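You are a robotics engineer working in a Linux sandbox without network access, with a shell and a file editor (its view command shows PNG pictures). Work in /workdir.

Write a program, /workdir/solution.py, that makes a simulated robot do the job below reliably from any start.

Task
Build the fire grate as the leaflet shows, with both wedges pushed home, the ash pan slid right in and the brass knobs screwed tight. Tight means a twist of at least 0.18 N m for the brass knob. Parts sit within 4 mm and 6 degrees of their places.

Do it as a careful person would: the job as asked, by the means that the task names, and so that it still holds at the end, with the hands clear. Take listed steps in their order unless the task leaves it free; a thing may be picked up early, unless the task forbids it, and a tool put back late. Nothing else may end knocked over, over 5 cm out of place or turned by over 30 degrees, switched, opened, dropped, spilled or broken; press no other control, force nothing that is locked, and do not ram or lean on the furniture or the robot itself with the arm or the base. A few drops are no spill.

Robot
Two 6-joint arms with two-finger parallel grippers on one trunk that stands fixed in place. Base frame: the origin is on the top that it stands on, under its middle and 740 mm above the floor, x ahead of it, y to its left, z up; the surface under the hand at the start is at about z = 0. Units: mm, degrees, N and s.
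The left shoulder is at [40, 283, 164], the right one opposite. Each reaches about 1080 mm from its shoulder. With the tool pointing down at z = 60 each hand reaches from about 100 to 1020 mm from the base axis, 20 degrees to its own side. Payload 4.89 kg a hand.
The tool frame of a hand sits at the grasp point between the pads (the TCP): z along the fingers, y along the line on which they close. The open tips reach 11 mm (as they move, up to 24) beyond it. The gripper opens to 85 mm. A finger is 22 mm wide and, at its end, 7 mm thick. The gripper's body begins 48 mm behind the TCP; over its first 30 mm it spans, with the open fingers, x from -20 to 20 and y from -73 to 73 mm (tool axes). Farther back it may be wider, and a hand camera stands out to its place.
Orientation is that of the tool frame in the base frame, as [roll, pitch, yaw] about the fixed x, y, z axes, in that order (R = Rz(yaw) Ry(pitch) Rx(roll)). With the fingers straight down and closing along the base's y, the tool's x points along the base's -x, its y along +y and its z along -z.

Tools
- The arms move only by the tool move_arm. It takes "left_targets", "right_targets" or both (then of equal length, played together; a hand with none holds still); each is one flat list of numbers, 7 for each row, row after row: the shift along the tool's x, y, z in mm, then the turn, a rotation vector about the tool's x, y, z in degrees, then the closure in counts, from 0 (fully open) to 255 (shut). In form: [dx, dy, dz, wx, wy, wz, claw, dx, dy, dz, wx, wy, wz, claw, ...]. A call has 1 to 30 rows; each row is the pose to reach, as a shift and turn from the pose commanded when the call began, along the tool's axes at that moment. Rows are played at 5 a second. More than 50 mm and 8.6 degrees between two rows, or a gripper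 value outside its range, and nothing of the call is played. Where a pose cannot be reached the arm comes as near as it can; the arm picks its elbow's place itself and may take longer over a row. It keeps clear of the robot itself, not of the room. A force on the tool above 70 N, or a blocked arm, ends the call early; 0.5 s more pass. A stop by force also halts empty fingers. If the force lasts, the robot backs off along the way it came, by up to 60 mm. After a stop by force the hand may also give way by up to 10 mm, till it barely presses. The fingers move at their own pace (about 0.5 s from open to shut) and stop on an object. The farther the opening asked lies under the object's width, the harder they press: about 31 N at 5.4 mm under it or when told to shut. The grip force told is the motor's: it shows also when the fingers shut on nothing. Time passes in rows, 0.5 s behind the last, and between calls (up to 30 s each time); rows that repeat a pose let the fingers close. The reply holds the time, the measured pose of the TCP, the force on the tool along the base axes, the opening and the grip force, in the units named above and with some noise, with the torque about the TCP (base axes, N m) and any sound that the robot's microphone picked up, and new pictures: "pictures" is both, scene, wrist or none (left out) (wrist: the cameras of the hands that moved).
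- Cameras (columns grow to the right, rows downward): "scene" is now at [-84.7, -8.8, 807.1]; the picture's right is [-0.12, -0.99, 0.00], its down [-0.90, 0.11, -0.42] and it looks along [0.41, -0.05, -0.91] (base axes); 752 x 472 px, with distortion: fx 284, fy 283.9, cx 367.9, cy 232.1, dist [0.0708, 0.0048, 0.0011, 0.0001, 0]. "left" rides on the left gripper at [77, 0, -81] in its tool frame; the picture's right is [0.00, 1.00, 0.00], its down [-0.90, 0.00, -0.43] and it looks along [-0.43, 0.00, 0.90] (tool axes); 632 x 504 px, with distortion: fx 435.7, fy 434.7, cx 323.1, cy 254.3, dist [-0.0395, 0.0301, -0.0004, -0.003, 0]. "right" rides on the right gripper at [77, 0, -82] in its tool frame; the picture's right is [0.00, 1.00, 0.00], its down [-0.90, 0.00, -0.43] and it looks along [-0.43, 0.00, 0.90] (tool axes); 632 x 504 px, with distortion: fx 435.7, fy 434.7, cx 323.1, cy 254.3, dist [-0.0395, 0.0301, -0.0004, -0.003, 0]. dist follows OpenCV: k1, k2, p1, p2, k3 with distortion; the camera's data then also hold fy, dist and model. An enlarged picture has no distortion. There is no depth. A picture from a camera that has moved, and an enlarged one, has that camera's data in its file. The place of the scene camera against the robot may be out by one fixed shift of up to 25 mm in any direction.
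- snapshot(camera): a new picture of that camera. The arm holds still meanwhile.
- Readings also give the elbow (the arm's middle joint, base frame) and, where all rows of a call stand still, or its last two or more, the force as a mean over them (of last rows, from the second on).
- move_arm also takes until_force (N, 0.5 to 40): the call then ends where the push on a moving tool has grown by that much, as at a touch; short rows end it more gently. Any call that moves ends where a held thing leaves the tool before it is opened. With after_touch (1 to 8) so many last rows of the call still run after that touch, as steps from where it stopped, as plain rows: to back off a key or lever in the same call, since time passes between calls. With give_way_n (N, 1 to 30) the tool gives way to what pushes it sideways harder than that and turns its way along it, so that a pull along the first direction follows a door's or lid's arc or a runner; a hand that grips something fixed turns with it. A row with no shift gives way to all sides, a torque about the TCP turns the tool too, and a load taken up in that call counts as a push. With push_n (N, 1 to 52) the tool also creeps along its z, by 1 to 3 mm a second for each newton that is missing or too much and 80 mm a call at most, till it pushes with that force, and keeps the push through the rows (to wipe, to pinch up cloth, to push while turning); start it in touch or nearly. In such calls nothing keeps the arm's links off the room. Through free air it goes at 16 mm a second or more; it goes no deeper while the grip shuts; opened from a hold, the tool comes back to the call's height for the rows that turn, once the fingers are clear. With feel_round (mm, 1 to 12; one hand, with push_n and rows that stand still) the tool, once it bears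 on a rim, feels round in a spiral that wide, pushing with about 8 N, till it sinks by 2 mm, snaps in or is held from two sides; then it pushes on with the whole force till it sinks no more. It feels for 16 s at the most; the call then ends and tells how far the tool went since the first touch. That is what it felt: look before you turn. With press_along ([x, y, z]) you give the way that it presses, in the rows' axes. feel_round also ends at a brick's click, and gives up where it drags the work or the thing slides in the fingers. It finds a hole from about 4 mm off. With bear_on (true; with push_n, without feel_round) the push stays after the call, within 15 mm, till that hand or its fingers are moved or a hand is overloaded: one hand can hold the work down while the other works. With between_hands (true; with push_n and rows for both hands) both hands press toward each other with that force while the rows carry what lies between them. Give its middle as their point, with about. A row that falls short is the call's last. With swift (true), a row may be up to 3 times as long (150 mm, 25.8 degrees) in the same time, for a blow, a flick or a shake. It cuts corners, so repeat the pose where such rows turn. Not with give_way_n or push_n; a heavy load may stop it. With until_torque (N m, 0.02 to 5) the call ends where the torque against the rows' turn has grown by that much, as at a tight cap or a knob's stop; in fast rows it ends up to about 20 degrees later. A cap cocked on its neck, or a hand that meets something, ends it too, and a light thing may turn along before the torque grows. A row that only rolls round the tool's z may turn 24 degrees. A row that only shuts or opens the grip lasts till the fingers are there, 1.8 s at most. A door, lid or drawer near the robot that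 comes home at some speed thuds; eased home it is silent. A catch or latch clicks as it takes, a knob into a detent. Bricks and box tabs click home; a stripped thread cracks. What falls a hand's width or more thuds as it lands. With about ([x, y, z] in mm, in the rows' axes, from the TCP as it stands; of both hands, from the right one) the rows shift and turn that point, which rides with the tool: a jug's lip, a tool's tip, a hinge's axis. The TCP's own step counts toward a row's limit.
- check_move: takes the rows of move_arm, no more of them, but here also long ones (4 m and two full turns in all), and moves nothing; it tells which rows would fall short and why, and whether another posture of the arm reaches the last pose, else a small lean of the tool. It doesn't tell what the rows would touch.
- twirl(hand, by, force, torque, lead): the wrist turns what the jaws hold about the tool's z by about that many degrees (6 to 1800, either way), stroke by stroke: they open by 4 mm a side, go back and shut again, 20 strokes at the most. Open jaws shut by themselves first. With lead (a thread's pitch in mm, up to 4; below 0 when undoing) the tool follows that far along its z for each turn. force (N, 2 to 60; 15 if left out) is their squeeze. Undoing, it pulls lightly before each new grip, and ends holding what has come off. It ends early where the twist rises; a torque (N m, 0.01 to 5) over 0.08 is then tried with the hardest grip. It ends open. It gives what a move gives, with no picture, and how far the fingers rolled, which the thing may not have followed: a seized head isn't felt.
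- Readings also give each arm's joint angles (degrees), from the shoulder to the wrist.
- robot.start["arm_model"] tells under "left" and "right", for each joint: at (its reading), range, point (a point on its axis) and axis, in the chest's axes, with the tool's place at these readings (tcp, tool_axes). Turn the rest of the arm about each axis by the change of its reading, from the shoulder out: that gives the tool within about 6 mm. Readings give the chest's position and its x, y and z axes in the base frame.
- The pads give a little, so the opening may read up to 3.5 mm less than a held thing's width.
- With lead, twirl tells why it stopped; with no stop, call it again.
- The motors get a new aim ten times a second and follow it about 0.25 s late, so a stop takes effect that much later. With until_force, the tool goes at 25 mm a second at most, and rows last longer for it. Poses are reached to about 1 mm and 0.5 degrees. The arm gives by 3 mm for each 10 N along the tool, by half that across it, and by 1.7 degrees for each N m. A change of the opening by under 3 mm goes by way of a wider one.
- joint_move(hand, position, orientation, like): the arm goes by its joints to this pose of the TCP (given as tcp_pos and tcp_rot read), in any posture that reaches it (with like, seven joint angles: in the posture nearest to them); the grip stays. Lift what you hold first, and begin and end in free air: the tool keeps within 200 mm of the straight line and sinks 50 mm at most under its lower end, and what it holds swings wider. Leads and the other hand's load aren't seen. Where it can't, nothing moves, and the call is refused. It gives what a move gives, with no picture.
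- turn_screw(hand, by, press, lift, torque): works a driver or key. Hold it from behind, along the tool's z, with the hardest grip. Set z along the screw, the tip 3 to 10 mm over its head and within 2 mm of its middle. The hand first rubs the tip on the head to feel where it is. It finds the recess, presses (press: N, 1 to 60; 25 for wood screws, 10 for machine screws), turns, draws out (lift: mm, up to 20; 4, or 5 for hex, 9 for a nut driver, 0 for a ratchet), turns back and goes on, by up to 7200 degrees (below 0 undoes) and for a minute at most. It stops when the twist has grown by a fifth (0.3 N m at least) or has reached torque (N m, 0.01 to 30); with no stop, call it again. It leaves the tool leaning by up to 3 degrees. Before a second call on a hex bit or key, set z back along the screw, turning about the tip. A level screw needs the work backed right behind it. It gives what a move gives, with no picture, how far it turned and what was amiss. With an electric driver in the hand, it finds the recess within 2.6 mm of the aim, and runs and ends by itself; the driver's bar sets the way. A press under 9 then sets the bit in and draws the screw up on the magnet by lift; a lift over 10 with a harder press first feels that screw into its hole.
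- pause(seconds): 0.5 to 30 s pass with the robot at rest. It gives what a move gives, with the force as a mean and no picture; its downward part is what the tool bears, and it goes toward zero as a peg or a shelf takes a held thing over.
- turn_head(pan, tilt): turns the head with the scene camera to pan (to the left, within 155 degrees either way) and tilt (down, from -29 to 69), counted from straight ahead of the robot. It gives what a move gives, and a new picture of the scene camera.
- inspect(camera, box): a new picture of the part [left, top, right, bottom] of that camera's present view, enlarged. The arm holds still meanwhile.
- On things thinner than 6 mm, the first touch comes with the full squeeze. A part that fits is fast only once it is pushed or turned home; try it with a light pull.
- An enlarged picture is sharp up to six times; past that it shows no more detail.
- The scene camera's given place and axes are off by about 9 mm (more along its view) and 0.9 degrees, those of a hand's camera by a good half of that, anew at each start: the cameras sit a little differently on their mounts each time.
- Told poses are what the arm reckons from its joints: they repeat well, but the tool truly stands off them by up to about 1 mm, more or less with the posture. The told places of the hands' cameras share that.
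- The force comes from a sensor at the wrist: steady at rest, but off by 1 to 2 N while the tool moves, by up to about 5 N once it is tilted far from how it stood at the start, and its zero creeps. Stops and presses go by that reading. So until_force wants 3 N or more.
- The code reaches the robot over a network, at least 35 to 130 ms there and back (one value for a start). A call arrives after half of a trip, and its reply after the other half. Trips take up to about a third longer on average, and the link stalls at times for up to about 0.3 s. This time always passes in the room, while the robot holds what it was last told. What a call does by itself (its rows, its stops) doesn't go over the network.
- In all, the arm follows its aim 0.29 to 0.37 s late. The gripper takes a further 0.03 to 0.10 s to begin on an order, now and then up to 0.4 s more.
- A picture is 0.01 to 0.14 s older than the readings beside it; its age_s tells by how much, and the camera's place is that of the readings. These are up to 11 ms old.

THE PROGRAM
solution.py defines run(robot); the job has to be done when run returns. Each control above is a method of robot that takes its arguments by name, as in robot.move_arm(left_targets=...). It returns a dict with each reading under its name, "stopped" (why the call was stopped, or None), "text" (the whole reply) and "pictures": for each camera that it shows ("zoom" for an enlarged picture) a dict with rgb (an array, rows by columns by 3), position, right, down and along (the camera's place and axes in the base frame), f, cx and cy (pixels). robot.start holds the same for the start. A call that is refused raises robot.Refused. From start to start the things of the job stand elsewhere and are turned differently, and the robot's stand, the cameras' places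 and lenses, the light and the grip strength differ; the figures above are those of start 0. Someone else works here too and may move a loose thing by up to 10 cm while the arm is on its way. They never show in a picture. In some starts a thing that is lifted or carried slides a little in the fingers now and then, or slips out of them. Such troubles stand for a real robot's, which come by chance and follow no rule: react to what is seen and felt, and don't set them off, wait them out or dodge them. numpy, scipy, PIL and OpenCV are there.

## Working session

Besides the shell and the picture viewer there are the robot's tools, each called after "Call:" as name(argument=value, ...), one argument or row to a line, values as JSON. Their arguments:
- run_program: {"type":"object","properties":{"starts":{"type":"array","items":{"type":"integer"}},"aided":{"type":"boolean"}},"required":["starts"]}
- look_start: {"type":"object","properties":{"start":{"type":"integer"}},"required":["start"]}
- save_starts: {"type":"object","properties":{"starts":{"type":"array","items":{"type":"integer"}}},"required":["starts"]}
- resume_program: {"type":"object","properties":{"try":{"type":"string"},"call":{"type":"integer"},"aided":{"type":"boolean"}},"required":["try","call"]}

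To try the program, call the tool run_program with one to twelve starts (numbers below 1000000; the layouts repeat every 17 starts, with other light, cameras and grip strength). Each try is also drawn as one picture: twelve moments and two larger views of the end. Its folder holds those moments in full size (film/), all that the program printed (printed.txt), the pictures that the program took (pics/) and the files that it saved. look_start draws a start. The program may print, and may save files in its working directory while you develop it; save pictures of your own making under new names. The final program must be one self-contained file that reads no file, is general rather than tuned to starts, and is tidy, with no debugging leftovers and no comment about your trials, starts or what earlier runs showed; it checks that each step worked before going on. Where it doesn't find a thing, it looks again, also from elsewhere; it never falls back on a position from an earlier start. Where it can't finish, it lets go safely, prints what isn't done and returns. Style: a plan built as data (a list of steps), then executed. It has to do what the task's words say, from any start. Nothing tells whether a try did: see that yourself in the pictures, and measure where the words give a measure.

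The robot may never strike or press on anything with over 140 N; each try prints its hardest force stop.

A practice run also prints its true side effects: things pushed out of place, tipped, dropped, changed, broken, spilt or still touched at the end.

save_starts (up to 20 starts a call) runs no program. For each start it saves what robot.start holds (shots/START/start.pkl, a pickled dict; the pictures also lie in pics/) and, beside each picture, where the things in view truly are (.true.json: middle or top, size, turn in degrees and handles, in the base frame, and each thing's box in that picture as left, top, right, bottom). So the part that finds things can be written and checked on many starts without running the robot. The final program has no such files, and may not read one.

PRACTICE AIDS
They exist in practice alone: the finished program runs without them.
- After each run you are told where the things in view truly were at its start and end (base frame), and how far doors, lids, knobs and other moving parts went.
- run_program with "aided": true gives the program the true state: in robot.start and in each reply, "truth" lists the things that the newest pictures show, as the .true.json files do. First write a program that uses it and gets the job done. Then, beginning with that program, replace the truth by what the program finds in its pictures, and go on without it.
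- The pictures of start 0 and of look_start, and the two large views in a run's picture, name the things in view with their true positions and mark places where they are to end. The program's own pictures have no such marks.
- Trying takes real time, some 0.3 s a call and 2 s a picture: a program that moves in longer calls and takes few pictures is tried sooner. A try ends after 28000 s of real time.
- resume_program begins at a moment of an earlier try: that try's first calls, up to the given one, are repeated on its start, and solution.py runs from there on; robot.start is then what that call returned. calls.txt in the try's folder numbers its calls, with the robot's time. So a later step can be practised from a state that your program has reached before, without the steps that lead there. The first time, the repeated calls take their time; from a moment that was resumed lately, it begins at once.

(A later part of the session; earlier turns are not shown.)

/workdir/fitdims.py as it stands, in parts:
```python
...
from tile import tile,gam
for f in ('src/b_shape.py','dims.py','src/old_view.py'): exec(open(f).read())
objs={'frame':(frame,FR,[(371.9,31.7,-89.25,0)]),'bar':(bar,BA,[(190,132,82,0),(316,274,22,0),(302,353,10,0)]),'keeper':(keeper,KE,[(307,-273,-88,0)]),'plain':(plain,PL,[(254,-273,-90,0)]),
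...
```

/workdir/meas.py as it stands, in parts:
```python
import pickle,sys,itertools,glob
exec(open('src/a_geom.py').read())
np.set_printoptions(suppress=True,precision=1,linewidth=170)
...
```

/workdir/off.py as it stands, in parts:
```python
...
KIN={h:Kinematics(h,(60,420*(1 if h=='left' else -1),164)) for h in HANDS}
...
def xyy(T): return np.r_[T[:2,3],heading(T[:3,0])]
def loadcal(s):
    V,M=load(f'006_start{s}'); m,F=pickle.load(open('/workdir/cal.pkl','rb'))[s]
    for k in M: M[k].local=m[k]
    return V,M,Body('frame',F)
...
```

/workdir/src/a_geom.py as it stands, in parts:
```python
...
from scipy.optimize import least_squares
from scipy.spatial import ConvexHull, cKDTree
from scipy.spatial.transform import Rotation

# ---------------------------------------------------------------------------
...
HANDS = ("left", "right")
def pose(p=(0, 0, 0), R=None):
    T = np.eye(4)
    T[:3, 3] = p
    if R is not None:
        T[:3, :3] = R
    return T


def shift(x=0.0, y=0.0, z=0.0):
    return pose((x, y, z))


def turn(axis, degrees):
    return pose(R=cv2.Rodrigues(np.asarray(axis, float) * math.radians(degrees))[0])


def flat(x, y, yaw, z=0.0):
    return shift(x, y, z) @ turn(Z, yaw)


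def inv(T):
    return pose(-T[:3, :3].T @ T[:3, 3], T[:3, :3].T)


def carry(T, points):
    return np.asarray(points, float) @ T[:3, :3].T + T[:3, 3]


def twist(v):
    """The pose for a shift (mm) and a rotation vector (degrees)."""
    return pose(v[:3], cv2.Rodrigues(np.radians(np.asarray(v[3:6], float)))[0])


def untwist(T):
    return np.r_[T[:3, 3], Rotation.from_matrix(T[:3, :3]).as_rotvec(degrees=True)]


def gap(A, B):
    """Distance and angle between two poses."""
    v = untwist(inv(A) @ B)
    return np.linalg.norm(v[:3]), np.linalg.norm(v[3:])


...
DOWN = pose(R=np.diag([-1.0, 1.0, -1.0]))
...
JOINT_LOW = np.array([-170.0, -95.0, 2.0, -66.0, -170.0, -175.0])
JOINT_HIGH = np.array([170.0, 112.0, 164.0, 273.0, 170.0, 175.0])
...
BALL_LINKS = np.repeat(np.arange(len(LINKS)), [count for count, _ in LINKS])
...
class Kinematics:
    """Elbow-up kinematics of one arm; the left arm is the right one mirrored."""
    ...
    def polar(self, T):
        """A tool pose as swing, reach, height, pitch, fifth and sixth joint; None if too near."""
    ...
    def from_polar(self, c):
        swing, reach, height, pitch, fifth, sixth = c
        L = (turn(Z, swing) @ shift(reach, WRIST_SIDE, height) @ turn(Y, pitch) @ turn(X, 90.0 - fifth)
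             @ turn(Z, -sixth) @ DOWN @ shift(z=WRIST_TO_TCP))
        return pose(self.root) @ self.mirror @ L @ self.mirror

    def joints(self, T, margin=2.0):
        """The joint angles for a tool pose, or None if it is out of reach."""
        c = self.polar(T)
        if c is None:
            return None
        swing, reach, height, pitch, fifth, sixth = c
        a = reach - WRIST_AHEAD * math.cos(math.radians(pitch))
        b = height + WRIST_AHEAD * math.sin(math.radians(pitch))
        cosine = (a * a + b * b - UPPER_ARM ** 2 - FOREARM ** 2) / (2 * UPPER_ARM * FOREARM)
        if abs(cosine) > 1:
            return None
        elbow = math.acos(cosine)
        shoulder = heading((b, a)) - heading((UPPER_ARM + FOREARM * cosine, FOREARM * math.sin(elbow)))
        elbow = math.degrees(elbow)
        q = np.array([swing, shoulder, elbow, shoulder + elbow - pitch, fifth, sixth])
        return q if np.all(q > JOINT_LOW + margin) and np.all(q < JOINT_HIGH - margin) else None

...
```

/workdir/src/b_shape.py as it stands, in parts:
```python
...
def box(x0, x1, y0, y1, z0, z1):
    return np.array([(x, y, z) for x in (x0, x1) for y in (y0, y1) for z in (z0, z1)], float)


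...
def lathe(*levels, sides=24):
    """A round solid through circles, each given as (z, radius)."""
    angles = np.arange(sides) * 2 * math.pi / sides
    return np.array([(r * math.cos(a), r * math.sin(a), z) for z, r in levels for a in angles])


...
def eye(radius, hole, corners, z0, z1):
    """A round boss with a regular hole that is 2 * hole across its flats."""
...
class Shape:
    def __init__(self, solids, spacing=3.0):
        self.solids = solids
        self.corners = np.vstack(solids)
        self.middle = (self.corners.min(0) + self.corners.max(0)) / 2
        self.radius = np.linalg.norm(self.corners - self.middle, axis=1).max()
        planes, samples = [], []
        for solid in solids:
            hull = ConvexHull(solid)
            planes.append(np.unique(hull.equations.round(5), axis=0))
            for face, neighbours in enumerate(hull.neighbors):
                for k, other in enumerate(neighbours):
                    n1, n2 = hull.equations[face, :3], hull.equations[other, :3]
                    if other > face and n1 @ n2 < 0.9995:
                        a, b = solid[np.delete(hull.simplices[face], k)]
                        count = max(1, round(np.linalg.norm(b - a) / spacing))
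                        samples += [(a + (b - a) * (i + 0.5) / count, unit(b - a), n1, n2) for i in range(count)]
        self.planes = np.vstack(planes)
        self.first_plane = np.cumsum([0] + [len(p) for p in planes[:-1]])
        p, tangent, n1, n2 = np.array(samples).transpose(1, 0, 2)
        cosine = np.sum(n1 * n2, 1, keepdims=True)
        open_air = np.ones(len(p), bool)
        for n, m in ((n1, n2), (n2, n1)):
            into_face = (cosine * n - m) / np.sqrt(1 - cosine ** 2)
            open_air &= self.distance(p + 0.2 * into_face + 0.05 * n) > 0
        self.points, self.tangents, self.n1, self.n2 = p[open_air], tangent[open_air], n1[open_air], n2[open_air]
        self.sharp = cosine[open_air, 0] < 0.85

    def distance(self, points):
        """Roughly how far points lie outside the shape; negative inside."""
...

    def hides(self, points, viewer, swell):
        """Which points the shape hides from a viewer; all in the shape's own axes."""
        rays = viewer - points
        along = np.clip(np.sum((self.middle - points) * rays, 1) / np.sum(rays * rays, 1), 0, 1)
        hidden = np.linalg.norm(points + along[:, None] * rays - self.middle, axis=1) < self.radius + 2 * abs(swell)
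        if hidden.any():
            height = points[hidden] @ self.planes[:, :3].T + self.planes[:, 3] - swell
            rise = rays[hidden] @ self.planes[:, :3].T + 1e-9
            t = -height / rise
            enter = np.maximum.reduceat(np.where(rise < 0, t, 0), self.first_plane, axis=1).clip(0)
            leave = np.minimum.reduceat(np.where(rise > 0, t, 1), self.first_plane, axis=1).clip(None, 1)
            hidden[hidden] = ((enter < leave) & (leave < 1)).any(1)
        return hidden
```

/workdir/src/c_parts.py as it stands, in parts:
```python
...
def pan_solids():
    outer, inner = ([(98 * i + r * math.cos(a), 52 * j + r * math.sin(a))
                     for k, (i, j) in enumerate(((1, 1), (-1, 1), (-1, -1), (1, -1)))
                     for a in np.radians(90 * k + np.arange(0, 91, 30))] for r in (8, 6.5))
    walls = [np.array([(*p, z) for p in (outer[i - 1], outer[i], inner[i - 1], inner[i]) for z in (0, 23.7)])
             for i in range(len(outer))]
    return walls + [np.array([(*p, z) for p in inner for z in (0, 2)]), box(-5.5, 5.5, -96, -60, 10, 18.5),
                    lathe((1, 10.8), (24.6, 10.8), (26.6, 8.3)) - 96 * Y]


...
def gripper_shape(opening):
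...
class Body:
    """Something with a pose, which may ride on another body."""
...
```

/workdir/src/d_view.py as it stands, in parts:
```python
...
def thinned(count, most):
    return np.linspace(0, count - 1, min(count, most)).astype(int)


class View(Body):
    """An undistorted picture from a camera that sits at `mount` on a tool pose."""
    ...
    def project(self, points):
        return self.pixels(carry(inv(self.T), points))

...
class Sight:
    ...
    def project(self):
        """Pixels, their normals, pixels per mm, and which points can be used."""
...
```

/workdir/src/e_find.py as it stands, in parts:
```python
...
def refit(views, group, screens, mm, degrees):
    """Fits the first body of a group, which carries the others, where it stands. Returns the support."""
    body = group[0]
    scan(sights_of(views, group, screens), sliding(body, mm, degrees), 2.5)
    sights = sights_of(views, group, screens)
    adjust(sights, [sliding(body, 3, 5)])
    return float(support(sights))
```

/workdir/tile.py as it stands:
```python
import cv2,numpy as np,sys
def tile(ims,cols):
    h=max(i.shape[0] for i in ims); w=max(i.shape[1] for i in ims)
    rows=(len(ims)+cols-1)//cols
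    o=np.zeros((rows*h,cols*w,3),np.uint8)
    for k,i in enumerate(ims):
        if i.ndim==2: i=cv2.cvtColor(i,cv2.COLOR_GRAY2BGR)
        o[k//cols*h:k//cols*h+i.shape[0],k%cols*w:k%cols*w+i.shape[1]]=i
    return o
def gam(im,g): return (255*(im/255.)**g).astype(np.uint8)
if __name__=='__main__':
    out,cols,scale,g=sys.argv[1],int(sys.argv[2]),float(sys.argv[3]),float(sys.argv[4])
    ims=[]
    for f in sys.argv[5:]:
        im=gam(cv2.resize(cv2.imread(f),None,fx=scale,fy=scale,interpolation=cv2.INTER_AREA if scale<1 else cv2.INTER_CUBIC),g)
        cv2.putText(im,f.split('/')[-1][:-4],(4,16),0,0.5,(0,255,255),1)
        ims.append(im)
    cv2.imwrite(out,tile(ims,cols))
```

View /workdir/v/a.png

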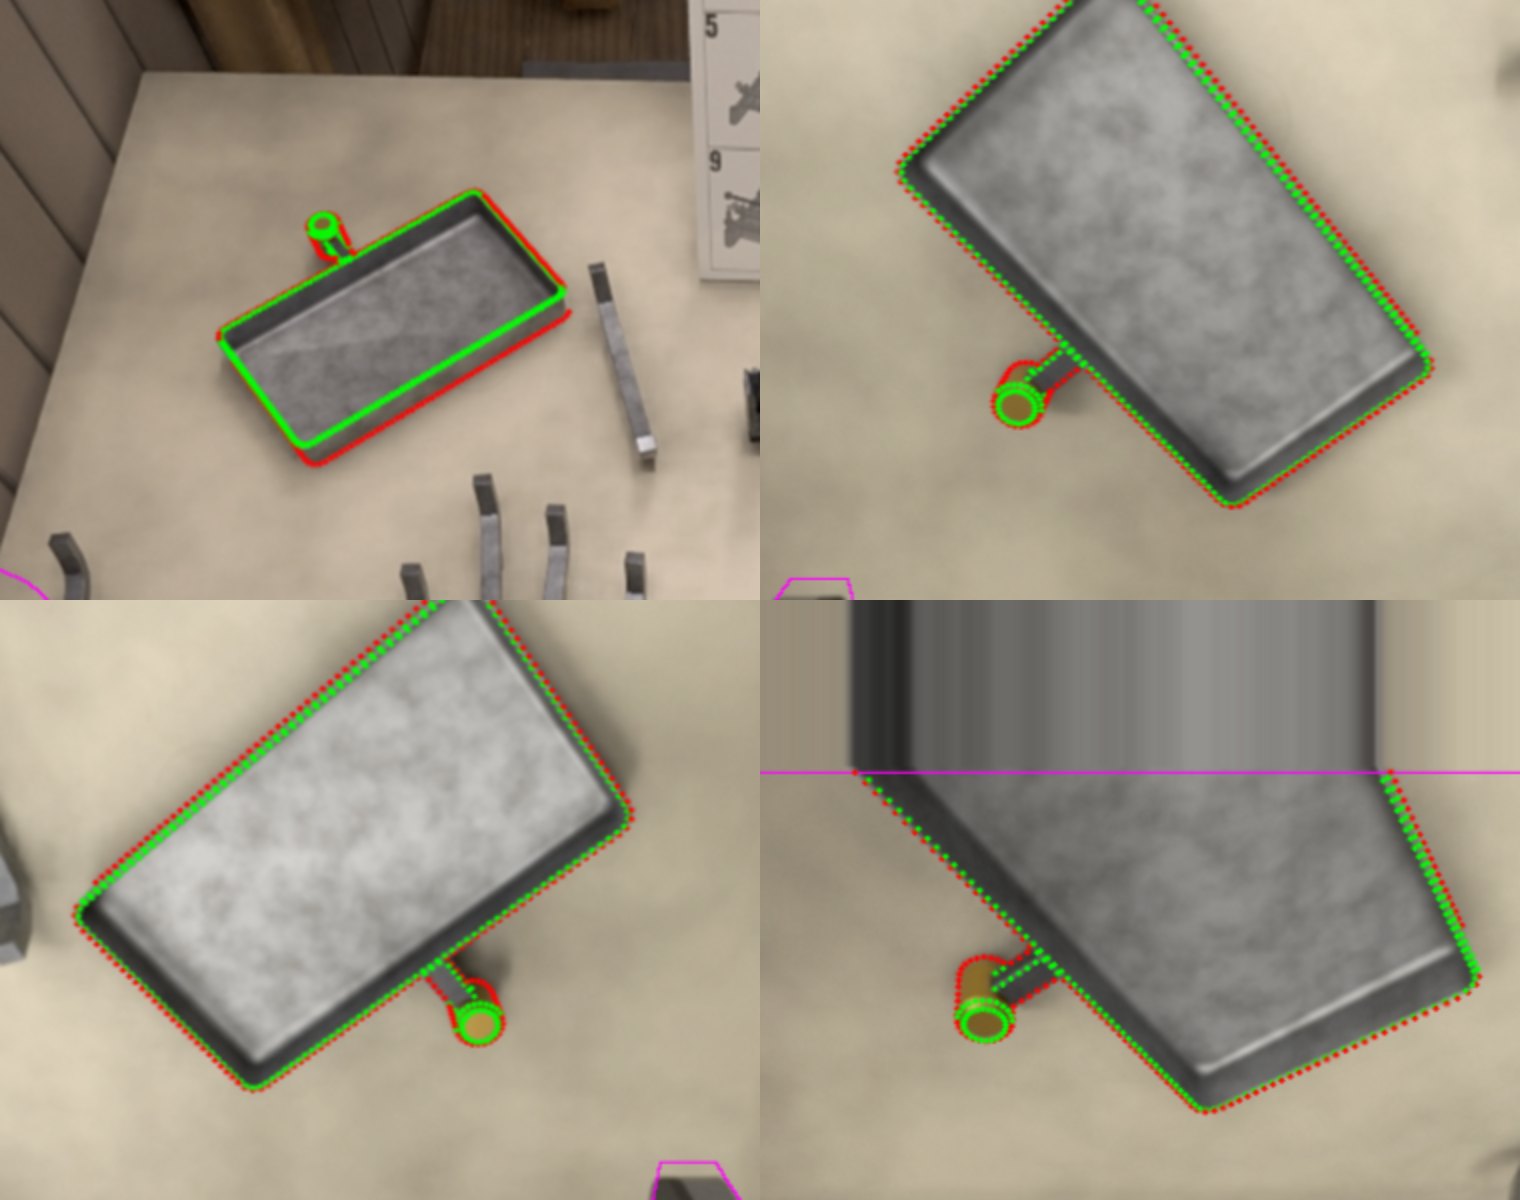

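```bash
cd /workdir && cat > t.py <<'EOF'
from off import *
def ps(z0,ins,a=98,b=52,t=23.7):
    outer, inner, foot = ([(a * i + r * math.cos(q), b * j + r * math.sin(q))
                     for k, (i, j) in enumerate(((1, 1), (-1, 1), (-1, -1), (1, -1)))
                     for q in np.radians(90 * k + np.arange(0, 91, 30))] for r in (8, 6.5, 8-ins))
    walls = [np.array([(*p, z) for k in (i-1,i) for p,z in ((outer[k],z0),(outer[k],t),(inner[k],t),(inner[k],1.2))]) for i in range(len(outer))]
    return walls + [np.array([(*p, z) for o,z in ((inner,2),(inner,1.2),(foot,0)) for p in o]), box(-5.5, 5.5, -96, -60, 10, 18.5), lathe((1, 10.8), (24.6, 10.8), (26.6, 8.3)) - 96 * Y]
D=[(loadcal(s)[0],p) for s,p in ((4,(500,304,128)),(0,(569,339,20)))]
for par in ((2.5,3),(4,4),(4,4,97.5,51.5),(4,4,97.5,51.5,25),(4,4,97,51,25),(20,4,98,52,24),(20,4,97.5,51.5,24)):
    SHAPES['pan']=Shape(ps(*par),4); o=[]
    for V,p in D:
        b=Body('pan',flat(*p)); vs=[v for v in V if v.tag in('tile','cal','sur','wall')]
        o+=[round(refit(vs,[b],[],10,15),2),xyy(b.T)]
    print(par,*o)
EOF
python3 t.py
```

```text
(2.5, 3) 0.75 [500.3  302.41 129.43] 0.7 [569.17 338.54  18.4 ]
(4, 4) 0.72 [500.29 302.42 129.38] 0.68 [568.82 338.17  18.2 ]
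(4, 4, 97.5, 51.5) 0.8 [499.94 302.76 129.26] 0.75 [568.88 337.92  18.28]
(4, 4, 97.5, 51.5, 25) 0.72 [499.88 302.29 129.31] 0.68 [568.39 336.94  18.3 ]
(4, 4, 97, 51, 25) 0.76 [499.64 302.61 129.17] 0.76 [568.26 337.16  18.26]
(20, 4, 98, 52, 24) 0.73 [499.62 301.97 129.26] 0.75 [569.05 337.39  18.15]
(20, 4, 97.5, 51.5, 24) 0.8 [499.65 302.43 129.28] 0.8 [568.99 337.42  18.19]
```

```bash
cd /workdir && python3 tile.py v/a.png 2 1.2 0.8 runs/003_start12/pics/163_zoom.png $(ls runs/003_start12/pics/*zoom.png | tail -3)
```

```text
(no output)
```

View /workdir/v/a.png

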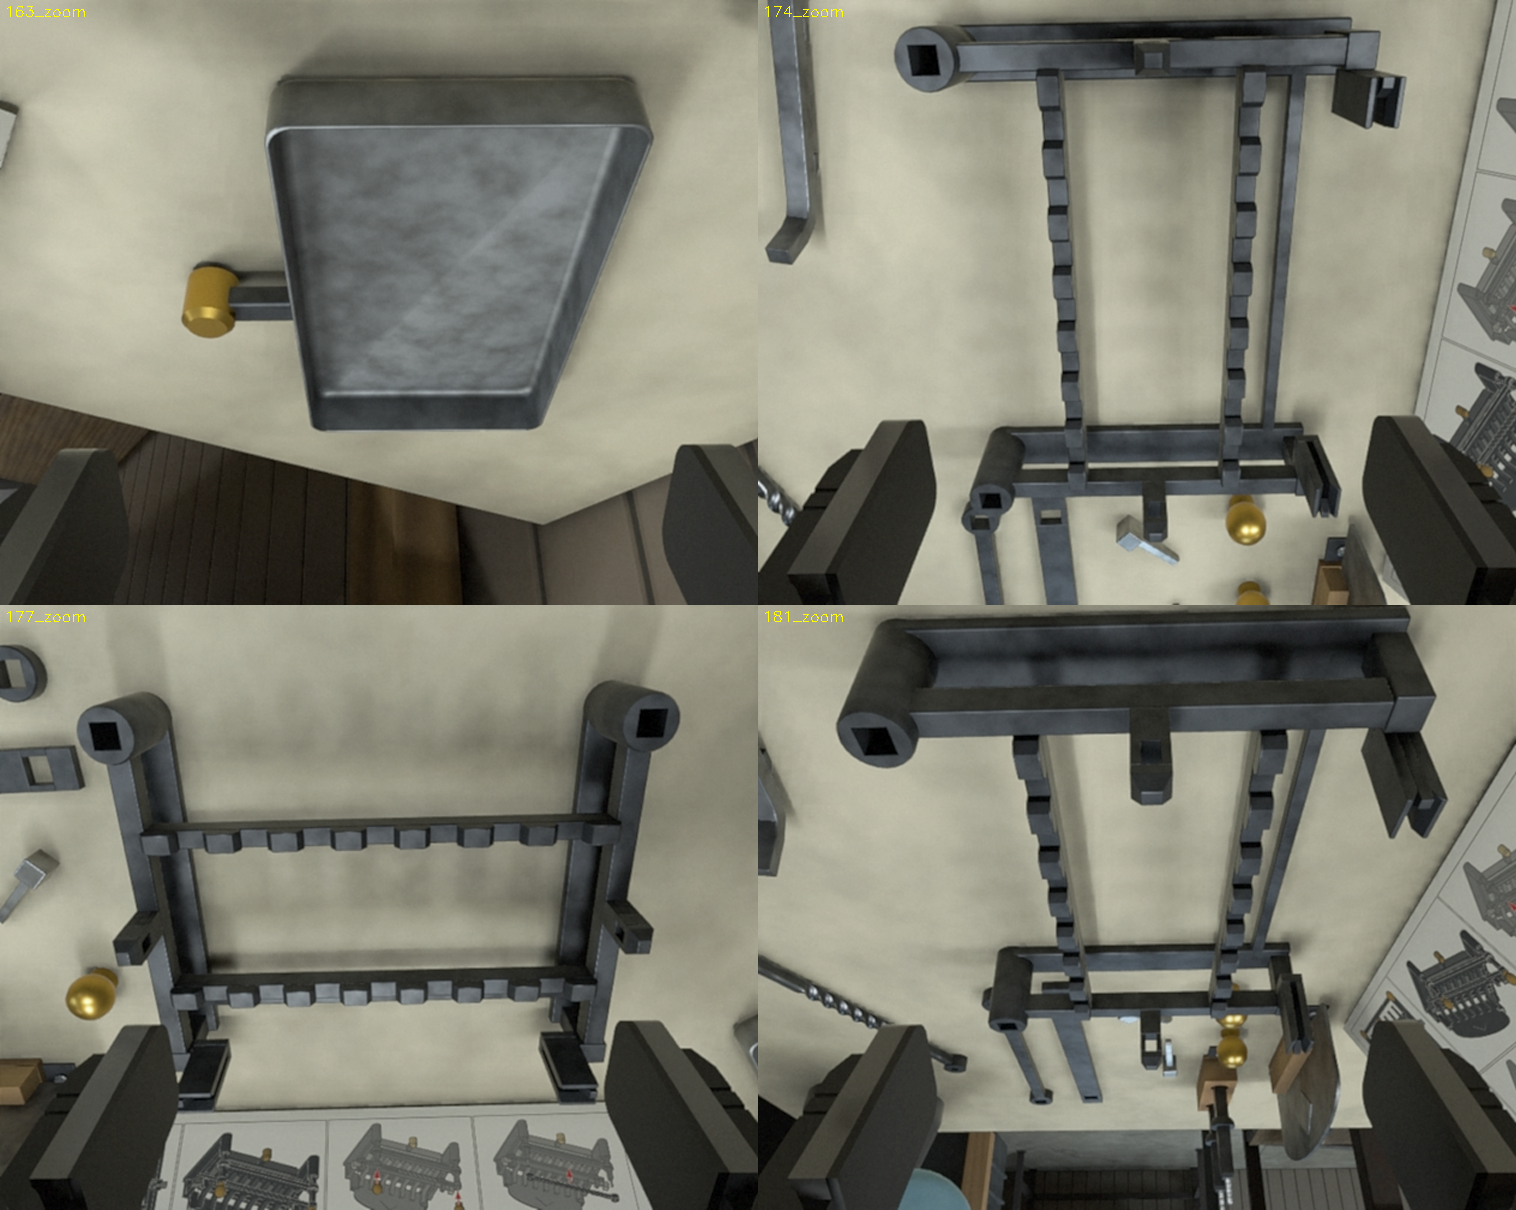

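```bash
cd /workdir && python3 - <<'EOF'
s=open('src/c_parts.py').read()
s=s.replace("(98 * i + r * math.cos(a), 52 * j","(97.6 * i + r * math.cos(a), 51.6 * j")
s=s.replace('''    walls = [np.array([(*p, z) for p in (outer[i - 1], outer[i], inner[i - 1], inner[i]) for z in (0, 23.7)])
             for i in range(len(outer))]
    return walls + [np.array([(*p, z) for p in inner for z in (0, 2)]), box(-5.5, 5.5, -96, -60, 10, 18.5),''','''    section = (outer, 12), (outer, 23.8), (inner, 23.8), (inner, 0.3)
    walls = [np.array([(*ring[k], z) for k in (i - 1, i) for ring, z in section]) for i in range(len(outer))]
    return walls + [np.array([(*p, z) for p in inner for z in (0.3, 2)]), box(-5.5, 5.5, -96, -59, 10, 18.5),''')
open('src/c_parts.py','w').write(s)
s=open('src/b_shape.py').read()
s=s.replace('''        self.radius = np''','''        self.half = self.corners.max(0) - self.middle
        self.radius = np''').replace('''        self.sharp = cosine[open_air, 0] < 0.85
''','''        self.sharp = cosine[open_air, 0] < 0.85
        self.cloud = np.r_[self.points, self.corners]
''').replace('''    def hides(''','''    def nearest(self, points, limit):
        """The least distance to any of the points, if under the limit."""
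        points = points[np.all(np.abs(points - self.middle) < self.half + limit, 1)]
        return min(limit, self.distance(points).min()) if len(points) else limit

    def hides(''')
open('src/b_shape.py','w').write(s)
s=open('src/a_geom.py').read()
s=s.replace("from scipy.spatial import ConvexHull, cKDTree\n","from scipy.spatial import ConvexHull\nfrom scipy.spatial.distance import cdist\n")
open('src/a_geom.py','w').write(s)
EOF
cat > src/f_rig.py <<'EOF'


# ---------------------------------------------------------------------------
# The robot: readings, clearance, paths and pictures
# ---------------------------------------------------------------------------

OPEN = 85
ROOMY = 30.0
ROW_MM, ROW_DEGREES, CALL_ROWS = 45.0, 7.8, 22
HIGH_STAKES = 8.0


class Trouble(Exception):
    """Something went otherwise than planned."""


def camera_pose(picture):
    u, _, v = np.linalg.svd(np.c_[picture["right"], picture["down"], picture["along"]])
    return pose(picture["position"], u @ v)


def between(A, B, share):
    return A @ twist(share * untwist(inv(A) @ B))


def raised(T, mm):
    return shift(z=mm) @ T


def separation(a, b, limit):
    L = inv(a.T) @ b.T
    if np.linalg.norm(carry(L, b.shape.middle) - a.shape.middle) > a.shape.radius + b.shape.radius + limit:
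        return limit
    return b.shape.nearest(carry(inv(L), a.shape.cloud), a.shape.nearest(carry(L, b.shape.cloud), limit))


def ball_gap(a, b):
    return (cdist(a[:, :3], b[:, :3]) - a[:, 3:] - b[:, 3]).min()


class Posture:
    """An arm with its tool at T; `load` is a kind of thing and its pose in the tool's axes."""

    def __init__(self, arm, T, opening, load=None):
        self.q = arm.kinematics.joints(T)
        self.gripper = Body("gripper", T)
        self.gripper.shape = gripper_shape(round(np.clip(opening, 0, OPEN)))
        self.bodies = [self.gripper] + ([Body(load[0], T @ load[1])] if load else [])
        self.balls = np.full((1, 4), -1e4) if self.q is None else arm.kinematics.balls(self.q, T)

    @cached_property
    def dots(self):
        return np.pad(np.vstack([carry(b.T, b.shape.cloud[thinned(len(b.shape.cloud), 200)]) for b in self.bodies]),
                      ((0, 0), (0, 1)))


class Arm(Body):
    def __init__(self, hand, start):
        super().__init__("arm", np.eye(4))
        root = np.add(start["chest position"], start["arm_model"][hand]["point"][0])
        self.hand, self.side, self.kinematics = hand, np.sign(root[1]), Kinematics(hand, root)
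        self.read(start)
        self.aim, self.jaws, self.held, self.other = self.T, OPEN, None, None
        self.nominal_mount = inv(self.T) @ camera_pose(start["pictures"][hand])
        self.mount = Body("mount", self.nominal_mount)

    def read(self, reply):
        position, angles, self.force, self.torque, self.opening = (
            np.array(reply[f"{self.hand}_{key}"], float)
            for key in ("tcp_pos", "tcp_rot", "contact_force", "wrist_torque", "opening"))
        self.local = pose(position, Rotation.from_euler("xyz", angles, degrees=True).as_matrix())

    def posture(self, T=None):
        """The arm with its present grip, where it is or at T."""
        load = self.held and (self.held.kind, self.held.local)
        return Posture(self, self.T if T is None else T, max(self.opening, self.jaws), load)

    def parked(self, swing=2, reach=460, height=410):
        return self.kinematics.from_polar((swing, reach, height, 0, 90, 0))


class Rig:
    def __init__(self, robot):
        self.robot = robot
        self.arms = [Arm(hand, robot.start) for hand in HANDS]
        self.arms[0].other, self.arms[1].other = self.arms[::-1]
        self.head = Body("mount", camera_pose(robot.start["pictures"]["scene"]))
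        self.overview = self.view(robot.start["pictures"]["scene"], None)
        self.bodies = [Body("mast", np.eye(4))]
        self.wall = math.inf

    def call(self, name, **arguments):
        try:
            reply = getattr(self.robot, name)(**arguments)
        except self.robot.Refused as refusal:
            raise Trouble(f"{name} was refused: {refusal}") from refusal
        for arm in self.arms:
            if f"{arm.hand}_tcp_pos" in reply:
                arm.read(reply)
        return reply

    # Clearance

    def clearance(self, posture, other, ignore=(), limit=ROOMY):
        """The room (mm) around a posture; links, the wall and the other arm count as nearer than they are."""
        if posture.q is None:
            return -ROOMY
        balls, dots = posture.balls, posture.dots
        moving, whole = balls[BALL_LINKS > 0], np.r_[balls[BALL_LINKS > 0], dots]
        gaps = [self.wall - (whole[:, 1] + whole[:, 3]).max(), (moving[:, 2] - moving[:, 3]).min(),
                ball_gap(balls[BALL_LINKS > 4], balls[BALL_LINKS < 3]), ball_gap(dots, balls[BALL_LINKS < 6]),
                ball_gap(whole, np.r_[other.balls, other.dots[::3]])]
        room = min(limit, min(gaps) - HIGH_STAKES)
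        for body in self.bodies:
            if room > 0 and body not in ignore and body.on not in self.arms:
                room = min(separation(mine, body, room) for mine in posture.bodies)
                near = moving[np.linalg.norm(moving[:, :3] - body.middle, axis=1) < body.shape.radius + 110]
                if len(near):
                    local = carry(inv(body.T), near[:, :3])
                    distance = np.maximum(body.shape.distance(local), np.linalg.norm(
                        (np.abs(local - body.shape.middle) - body.shape.half).clip(0), axis=1))
                    room = min(room, (distance - near[:, 3]).min() - HIGH_STAKES)
        return room

    # Paths

    def leg_is_clear(self, arm, a, b, other, margin):
        distance, angle = gap(arm.kinematics.from_polar(a), arm.kinematics.from_polar(b))
        length, done = max(distance + 3 * angle, 4 * np.abs(b - a)[[0, 3, 4, 5]].max(), 1.0), 0.0
        while True:
            room = self.clearance(arm.posture(arm.kinematics.from_polar(a + (b - a) * done / length)), other)
            if room < margin or done == length:
                return room >= margin
            done = min(length, done + max(room, 5.0))

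    def route(self, arm, goal):
        """Waypoints in the arm's polar terms for a clear way to the goal, or None."""
        other = arm.other.posture()
        ends = [self.clearance(arm.posture(T), other) for T in (arm.aim, goal)]
        if ends[1] <= 0:
            return None
        a, b, margin = arm.kinematics.polar(arm.aim), arm.kinematics.polar(goal), min(12.0, min(ends) - 1.0)
        up, rng = np.eye(6)[2], np.random.default_rng(0)
        ways = [[a + up * max(0, level - a[2]), b + up * max(0, level - b[2])]
                for level in (min(a[2], b[2]), *(max(a[2], b[2]) + np.arange(0, 200, 40)))]
        hub = np.array([25, 430, 380, 0, 90, (a[5] + b[5]) / 2])
        for _ in range(150):
            ways.append([end + rng.uniform(0, 1, 6) * rng.integers(0, 2, 6) * (hub - end) for end in (a, b)])
        for way in ways:
            knots = [a, *way, b]
            if all(self.leg_is_clear(arm, p, q, other, margin) for p, q in ((a, way[0]), (b, way[1]), way)):
                return knots
        return None

    def travel(self, arm, goal, then=()):
        """Goes through free air to the goal, and straight on through the poses `then`."""
        knots = self.route(arm, goal)
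        if knots is None:
            raise Trouble(f"no clear way for the {arm.hand} arm")
        path = [arm.kinematics.from_polar(c) for p, q in zip(knots, knots[1:]) for c in np.linspace(p, q, 25)]
        self.follow(arm, path + list(then))

    def follow(self, arm, path, pace=1.0):
        """Plays a path that starts and ends gently, and checks that the arm got there."""
        path = [arm.aim, *path]
        effort = np.cumsum([0] + [max(np.divide(gap(A, B), (ROW_MM, ROW_DEGREES))) + 1e-9
                                  for A, B in zip(path, path[1:])])
        speeds = [1.0]
        while sum(speeds) * pace < effort[-1] or len(speeds) < 2:
            speeds = [min(1.0, 0.4 * (i + 1), 0.3 * (len(speeds) - i + 1)) for i in range(len(speeds) + 1)]
        marks = np.interp(np.cumsum(speeds[:-1]) / sum(speeds) * effort[-1], effort, np.arange(len(path)))
        rows = [between(path[int(m)], path[int(m) + 1], m % 1) for m in marks] + [path[-1]] * 2
        for chunk in np.array_split(rows, math.ceil(len(rows) / CALL_ROWS)):
            stopped = self.play(arm, chunk)["stopped"]
            distance, angle = gap(arm.T, chunk[-1])
            if stopped or distance > 8 or angle > 3:
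                raise Trouble(f"the {arm.hand} arm ended {distance:.0f} mm short ({stopped or 'no stop was told'})")

    def play(self, arm, poses, **options):
        rows = [float(v) for T in poses for v in (*untwist(inv(arm.aim) @ T), round(255 * (1 - arm.jaws / OPEN)))]
        far = gap(arm.aim, poses[-1])[0] > 120
        reply = self.call("move_arm", **{f"{arm.hand}_targets": rows}, **options)
        unsure = far or reply["stopped"] or "push_n" in options or gap(arm.T, poses[-1])[0] > 3
        arm.aim = arm.T if unsure else between(poses[-1], arm.T, 0.4)
        return reply

    def touch(self, arm, goal, force, step=3.0):
        """Moves straight toward the goal until the push grows by the force. True if it did."""
        distance, angle = gap(arm.aim, goal)
        count = int(np.clip(max(distance / step, angle / 5), 1, 28)) + 1
        poses = [between(arm.aim, goal, (i + 1) / count) for i in range(count)]
        return bool(self.play(arm, poses, until_force=force)["stopped"])

    def set_jaws(self, arm, opening):
        arm.jaws = min(opening, OPEN)
        self.play(arm, [arm.aim] * 2)

    # Pictures

    def view(self, picture, arm):
        tool = np.eye(4)
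        if arm:
            tool = pose(arm.T[:3, 3], (camera_pose(picture) @ inv(arm.nominal_mount))[:3, :3])
        postures = [each.posture() for each in self.arms]
        return View(picture, tool, arm.mount if arm else self.head, np.vstack([p.balls for p in postures]),
                    [p.gripper for p in postures])

    def snap(self, arm):
        return self.view(self.call("snapshot", camera=arm.hand)["pictures"][arm.hand], arm)

    def zoom(self, point, width):
        """An enlarged picture from the head that is about `width` mm wide at the point."""
        size = np.array(self.overview.size)
        distance = np.linalg.norm(point - self.head.T[:3, 3])
        half = size / 2 * np.clip(width * self.overview.focal[0] / distance / size[0], 1 / 6, 1)
        centre = np.clip(self.overview.project(point), half, size - half)
        frame = [int(v) for v in (*(centre - half), *(centre + half))]
        return self.view(self.call("inspect", camera="scene", box=frame)["pictures"]["zoom"], None)

    def look_at(self, arm, point, bearing, dip=65, distance=400):
        """A picture of a point from about the given direction, or None if the hand has no such view."""
        other = arm.other.posture()
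        choices = product(range(-90, 91, 15), (0, -15, 15, -30), (1, 0.8, 1.25))
        for swerve, lean, scale in sorted(choices, key=lambda c: abs(c[0]) + 2 * abs(c[1]) + 100 * abs(c[2] - 1)):
            camera = (pose(point) @ turn(Z, bearing + swerve + 90) @ turn(X, 90 + max(20, dip + lean))
                      @ shift(z=-distance * scale))
            goal = camera @ inv(arm.nominal_mount)
            posture = arm.posture(goal)
            ray = np.pad(np.linspace(point, camera[:3, 3], 20)[2:-2], ((0, 0), (0, 1)))
            if (ball_gap(ray, np.r_[posture.balls, other.balls]) > 10 and self.clearance(posture, other) > 15
                    and self.route(arm, goal)):
                self.travel(arm, goal)
                return self.snap(arm)
        return None
EOF
sed -i 's/def joints(self, T, margin=2.0)/def joints(self, T)/; s/JOINT_LOW + margin/JOINT_LOW/; s/JOINT_HIGH - margin/JOINT_HIGH/' src/a_geom.py
python3 - <<'EOF'
s=open('/workdir/src/f_rig.py').read()
s=s.replace('''        room = min(limit, min(gaps) - HIGH_STAKES)
''','''        spare = np.minimum(posture.q - JOINT_LOW, JOINT_HIGH - posture.q).min()
        room = min(limit, min(gaps) - HIGH_STAKES, 5 * (spare - 2))
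''').replace("HIGH_STAKES","LINK_MARGIN")
open('/workdir/src/f_rig.py','w').write(s)
EOF
cat > src/x5.py <<'EOF'


def run(robot):
    import pickle
    rig=Rig(robot); rng=np.random.default_rng(1); out=[]
    for a in rig.arms: rig.travel(a,a.parked())
    def parts(p,o):
        b,d=p.balls,p.dots; mast=rig.bodies[0].shape
        return dict(ww=ball_gap(b[BALL_LINKS>4],b[BALL_LINKS<3]),gs=ball_gap(d,b[BALL_LINKS<3]),gf=ball_gap(d,b[(BALL_LINKS>2)&(BALL_LINKS<6)]),go=ball_gap(d,np.r_[o.balls,o.dots]),lo=ball_gap(b,np.r_[o.balls,o.dots]),gm=mast.distance(d[:,:3]).min(),lm=(mast.distance(b[:,:3])-b[:,3]).min())
    from collections import Counter
    n=Counter()
    for it in range(60000):
        a=rig.arms[it%2]; o=a.other.posture()
        T=flat(rng.uniform(0,380),rng.uniform(-520,520),rng.uniform(-180,180),28)@turn(Y,rng.choice([0,0,15,-15,30,-30,45,-45]))@DOWN
        if it==0: T=flat(285,399,1,28)@DOWN
        p=Posture(a,T,85)
        if p.q is None or np.minimum(p.q-JOINT_LOW,JOINT_HIGH-p.q).min()<3: continue
        g=parts(p,o); k=min(g,key=g.get)
        if it and (not -12<g[k]<50 or n[k]>=45 or sorted(g.values())[1]<g[k]+12): continue
        A,B,C=a.kinematics.polar(a.aim),a.kinematics.polar(raised(T@shift(z=-40),30)),a.kinematics.polar(T)
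        if B is None: continue
        path=[a.kinematics.from_polar(c) for c in [*np.linspace(A,B,9)[1:],C]]
        ps=[Posture(a,t,85) for t in path]
        if any(q.q is None for q in ps): continue
        gs=[parts(q,o) for q in ps]
        if it and min(min(x.values()) for x in gs)<-15: continue
        rows=[float(v) for t in path for v in (*untwist(inv(a.aim)@t),0)]
        try: r=robot.check_move(**{a.hand+'_targets':rows})
        except robot.Refused as e: print(e); continue
        n[k]+=1; out.append((a.hand,path,gs,r['text']))
        if len(out)>=260: break
    pickle.dump(out,open('chk.pkl','wb')); print(n,out[0][2][-1],out[0][3])
EOF
cat src/[a-w]_*.py src/x5.py > solution.py; ls src/[a-w]_*.py
```

```text
src/a_geom.py
src/b_shape.py
src/c_parts.py
src/d_view.py
src/e_find.py
src/f_rig.py
```

Call:
run_program(
  starts=[6],
  aided=true,
)

```text
start 6: the program ran to its end; ended at 24 s after 262 calls; force stops 0; side effects: none; picture: runs/007_start6/film.png
truly, at the start (base frame, mm): grate frame middle [300.0, 67.0, 44.0], turned -3.0 degrees; grate bar middle [286.0, 535.0, 20.0], turned 0.0 degrees; grate bar middle [227.0, 483.0, 20.0], turned 7.0 degrees; grate bar middle [244.0, 347.0, 20.0], turned -31.0 degrees; grate bar middle [350.0, 341.0, 20.0], turned -82.0 degrees; grate bar middle [87.0, 258.0, 20.0], turned 50.0 degrees; grate bar middle [291.0, 222.0, 20.0], turned -180.0 degrees; flat keeper middle [254.0, -205.0, 4.0], turned -83.0 degrees; bright wedge middle [346.0, -158.0, 9.0], turned 29.0 degrees; front post middle [395.0, -256.0, 69.0], turned -90.0 degrees; bright wedge middle [326.0, -324.0, 9.0], turned -38.0 degrees; front post middle [395.0, -314.0, 69.0], turned -90.0 degrees; plain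 rail middle [44.0, -279.0, 6.0], turned -172.0 degrees; twisted rail middle [91.0, 4.0, 6.0], turned 91.0 degrees; arched fireback middle [465.0, -210.0, 54.0], turned -90.0 degrees; ash pan middle [554.0, 443.0, 14.0], turned 114.0 degrees
truly, at the end (base frame, mm): grate frame middle [300.0, 67.0, 44.0], turned -3.0 degrees; grate bar middle [286.0, 535.0, 20.0], turned 0.0 degrees; grate bar middle [227.0, 483.0, 20.0], turned 7.0 degrees; grate bar middle [244.0, 347.0, 20.0], turned -31.0 degrees; grate bar middle [350.0, 341.0, 20.0], turned -82.0 degrees; grate bar middle [87.0, 258.0, 20.0], turned 50.0 degrees; grate bar middle [291.0, 222.0, 20.0], turned -180.0 degrees; flat keeper middle [254.0, -205.0, 4.0], turned -83.0 degrees; bright wedge middle [346.0, -158.0, 9.0], turned 29.0 degrees; front post middle [395.0, -256.0, 69.0], turned -90.0 degrees; bright wedge middle [326.0, -324.0, 9.0], turned -38.0 degrees; front post middle [395.0, -314.0, 69.0], turned -90.0 degrees; plain rail middle [44.0, -279.0, 6.0], turned -172.0 degrees; twisted rail middle [91.0, 4.0, 6.0], turned 91.0 degrees; arched fireback middle [465.0, -210.0, 54.0], turned -90.0 degrees; ash pan middle [554.0, 443.0, 14.0], turned 114.0 degrees
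Counter({'gf': 45, 'gm': 45, 'ww': 45, 'lm': 36, 'go': 36, 'lo': 30, 'gs': 23}) {'ww': np.float64(185.72942724512916), 'gs': np.float64(174.770666548615), 'gf': np.float64(23.122268123182593), 'go': np.float64(280.27510280792416), 'lo': np.float64(178.0563737307724), 'gm': np.float64(62.61643171716025), 'lm': np.float64(43.40956096672011)} every row is in reach
```

```bash
cd /workdir && cat > t.py <<'EOF'
from off import *
import re
from collections import Counter,defaultdict
out=pickle.load(open('runs/007_start6/chk.pkl','rb'))
print(Counter(re.sub(r'[-\d.]+','#',t)[:260] for *_,t in out).most_common(6))
D=defaultdict(list)
for h,path,gs,t in out:
    m={k:min(g[k] for g in gs) for k in gs[0]}
    if m['gf']>15: m.pop('gf')
    k=min(m,key=m.get); D[k].append((round(m[k]),'' if 'every row' in t else '!'))
for k in D: print(k,' '.join(f'{a}{b}' for a,b in sorted(D[k])))
EOF
python3 t.py
```

```text
[('every row is in reach', 150), ("right hand would fall short: row # (row #: the arm would meet the robot's body; short by # mm and # degrees; no clear posture reaches the last pose from here; it does with the tool turned by [#, #, #] degrees about the base axes)", 21), ("left hand would fall short: row # (row #: the arm would meet the robot's body; short by # mm and # degrees; no clear posture reaches the last pose from here; it does with the tool turned by [#, #, #] degrees about the base axes)", 14), ('left hand would fall short: row #, # (row #: joint # at its end (# is at the shoulder); short by # mm and # degrees; another posture of the arm reaches the last pose)', 8), ('right hand would fall short: row #, # (row #: the arm would meet the other arm; short by # mm and # degrees; no clear posture reaches the last pose from here; it does with the tool turned by [#, #, #]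 degrees about the base axes)', 6), ("left hand would fall short: row # (row #: the arm would meet the robot's body; short by # mm and # degrees; no clear posture reaches the last pose from here)", 6)]
lm -12! -11! -9! -8! -6 -4 -1 0! 1! 2 7 14 16 18 23 23 26 26 28 30! 31 33 34 35 36! 38! 43 44 44! 46 48 48! 50 79 91 96 99 103 104 109 113 147 148 148 153
gm -11 -11! -10! -10! -10! -10! -8 -8 -8 -8 -8! -7 -7! -6! -5 -5! -4! -1 -1 1 1 3 4 6 6 7 7 7 9 9 14 19! 20 21! 24 25 28 29 29! 31 34! 42 44 44 45 47 49 80
ww 18! 19! 20! 20! 21! 21! 21! 21! 22! 22! 23! 24! 25! 26! 26! 27! 27! 29! 29! 30 30! 30! 30! 31! 31! 32! 33 33! 34! 35 35 36 36 37 38 39 40 41 43 43 46 48 48 49 50 67 71 84 147
lo -14! -13! -12! -11! -11! -10! -9! -9! -8 -8 -7! -5! -4! -4! -2 -2! -2! -1 0 1! 1! 1! 2 5 6! 6! 7 8! 9 10! 13 14 20 27 28 31 36! 37 37 44 50 51 67 117
go -15! -11! -11! -11! -10! -10! -6! -6! -5! -4! -3! -2 -1! -1! -1! 0! 2! 3 3! 3! 9 9! 11 12 15 17! 21 22 27 30 32! 34 35 38 46
gs -11! -10! -8! -5! -2! 0! 3! 3! 4! 4! 11 11! 12! 14! 17 26! 28 31 31! 32 34 39 40 73 82 85 91 105 117 131 148
gf 6 6 8 9 10 10 11 14
```

```bash
cd /workdir && cat > t.py <<'EOF'
from off import *
import re
out=pickle.load(open('runs/007_start6/chk.pkl','rb'))
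np.set_printoptions(precision=0)
R=[]
for h,path,gs,t in out:
    m={k:min(g[k] for g in gs) for k in gs[0]}
    m.pop('gf'); k=min(m,key=m.get); q=KIN[h].joints(path[-1]); Q=np.array([KIN[h].joints(p) for p in path])
    if m[k]>7 and 'every row' not in t or (k=='ww' and m[k]<39):
        x=re.search(r'\((row .*?); short by (.*?) mm',t)
        R.append(f"{k} {round(m[k])} {h[0]} {q} {x and x.group(1).replace('the arm would meet ','').replace(' (1 is at the shoulder)','')} {x and x.group(2)}")
print('\n'.join(sorted(R)))
EOF
python3 t.py | sed 's/\. */ /g'
```

```text
gm 19 l [  53 16 124 118 69 -138 ] row 8: joint 6 at its end 11 0
gm 21 l [  61 14 127 141 90 -160 ] row 7: joint 6 at its end 10 0
gm 29 l [  49 12 126 111 79 -160 ] row 8: joint 6 at its end 7 0
gm 34 l [  42 15 127 102 68 -156 ] row 8: joint 6 at its end 6 0
go 17 l [ 65 61 66 162 60 145 ] row 9: the robot's body 36 0
go 32 r [  61 41 82 80 76 -166 ] row 7: joint 6 at its end 12 0
go 9 l [ 65 53 69 134 63 116 ] row 9: the robot's body 55 0
gs 11 l [ 41 -9 158 120 126 133 ] row 9: the robot's body 62 0
gs 12 l [-97 -10 155 106 115 -28 ] row 9: the robot's body 53 0
gs 14 l [-32 -26 158 102 98 166 ] row 8: the robot's body 32 0
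gs 26 l [-26 -6 153 109 117 149 ] row 9: the robot's body 20 0
gs 31 l [-27 -6 156 123 127 131 ] row 9: the robot's body 11 0
lm 30 r [  64 25 130 179 108 -145 ] row 8: joint 6 at its end 9 0
lm 36 l [  63 34 110 167 110 -142 ] row 8: joint 6 at its end 11 0
lm 38 r [  57 31 118 175 106 -151 ] row 8: joint 6 at its end 8 0
lm 44 l [  48 33 149 226 100 -170 ] row 7: joint 6 at its end 6 0
lm 48 l [  49 19 143 191 101 -161 ] row 8: joint 6 at its end 4 0
lo 10 r [ 68 54 62 130 83 152 ] row 9: the robot's body 14 0
lo 36 r [  62 43 79 103 66 -130 ] row 8: the other arm 51 0
lo 8 r [  69 35 103 152 117 -117 ] row 8: joint 6 at its end 18 0
ww 18 l [ 38 -26 161 135 90 -63 ] row 9: the robot's body 19 0
ww 19 r [ -2 -26 161 135 90 160 ] row 9: the robot's body 18 0
ww 20 r [ -35 -25 161 135 90 -163 ] row 9: the robot's body 15 0
ww 20 r [ 60 -25 161 135 90 -34 ] row 9: the robot's body 15 0
ww 21 l [-56 -22 161 138 75 87 ] row 9: the robot's body 16 0
ww 21 r [ -23 -24 160 133 75 -104 ] row 9: the robot's body 15 0
ww 21 r [ -3 -25 160 135 90 75 ] row 9: the robot's body 15 0
ww 21 r [ 21 -8 161 167 86 -17 ] row 9: the robot's body 26 0
ww 22 l [ -46 -25 160 136 90 -145 ] row 9: the robot's body 12 0
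ww 22 l [ 71 -10 161 149 120 93 ] row 9: the robot's body 17 0
ww 23 r [  -2 -10 160 162 100 -140 ] row 9: the robot's body 15 0
ww 24 r [ 51 -24 160 136 90 29 ] row 9: the robot's body 12 0
ww 25 r [-19 -24 160 136 90 157 ] row 9: the robot's body 10 0
ww 26 l [ 40 -23 160 137 90 170 ] row 9: the robot's body 9 0
ww 26 r [  -6 -23 160 136 90 -151 ] row 9: the robot's body 9 0
ww 27 r [ 37 -23 160 137 90 -32 ] row 9: the robot's body 7 0
ww 27 r [ 41 -23 160 137 90 77 ] row 9: the robot's body 7 0
ww 29 l [-12 -9 160 162 100 40 ] row 9: the robot's body 3 0
ww 29 r [  38 10 160 194 108 -146 ] row 9: the robot's body 30 0
ww 30 l [ -48 -22 159 137 90 -139 ] row 9: the robot's body 3 0
ww 30 r [ 30 -4 160 159 60 -83 ] None None
ww 30 r [ 70 -22 159 137 90 -85 ] row 9: the robot's body 4 0
ww 30 r [-40 -22 159 137 90 55 ] row 9: the robot's body 4 0
ww 31 l [ 50 -21 159 133 76 73 ] row 9: the robot's body 3 0
ww 31 r [  52 -15 159 147 105 -102 ] row 9: the robot's body 3 0
ww 32 l [-18 -13 159 138 119 107 ] row 9: the robot's body 3 0
ww 33 l [ -1 20 159 194 47 -68 ] row 9: the robot's body 39 0
ww 33 l [ 26 -21 159 138 90 -12 ] None None
ww 34 l [-30 -21 159 138 90 167 ] row 8: joint 6 at its end 3 0
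ww 35 l [  0 -20 159 138 90 152 ] None None
ww 35 r [  20 -14 159 149 105 -104 ] None None
ww 36 l [ 27 3 159 175 63 117 ] None None
ww 36 r [  62 1 159 169 119 -109 ] None None
ww 37 l [ 10 -10 158 156 77 -59 ] None None
ww 38 l [-39 -19 158 139 90 106 ] None None
ww 39 r [  3 -19 158 139 90 28 ] None None
```

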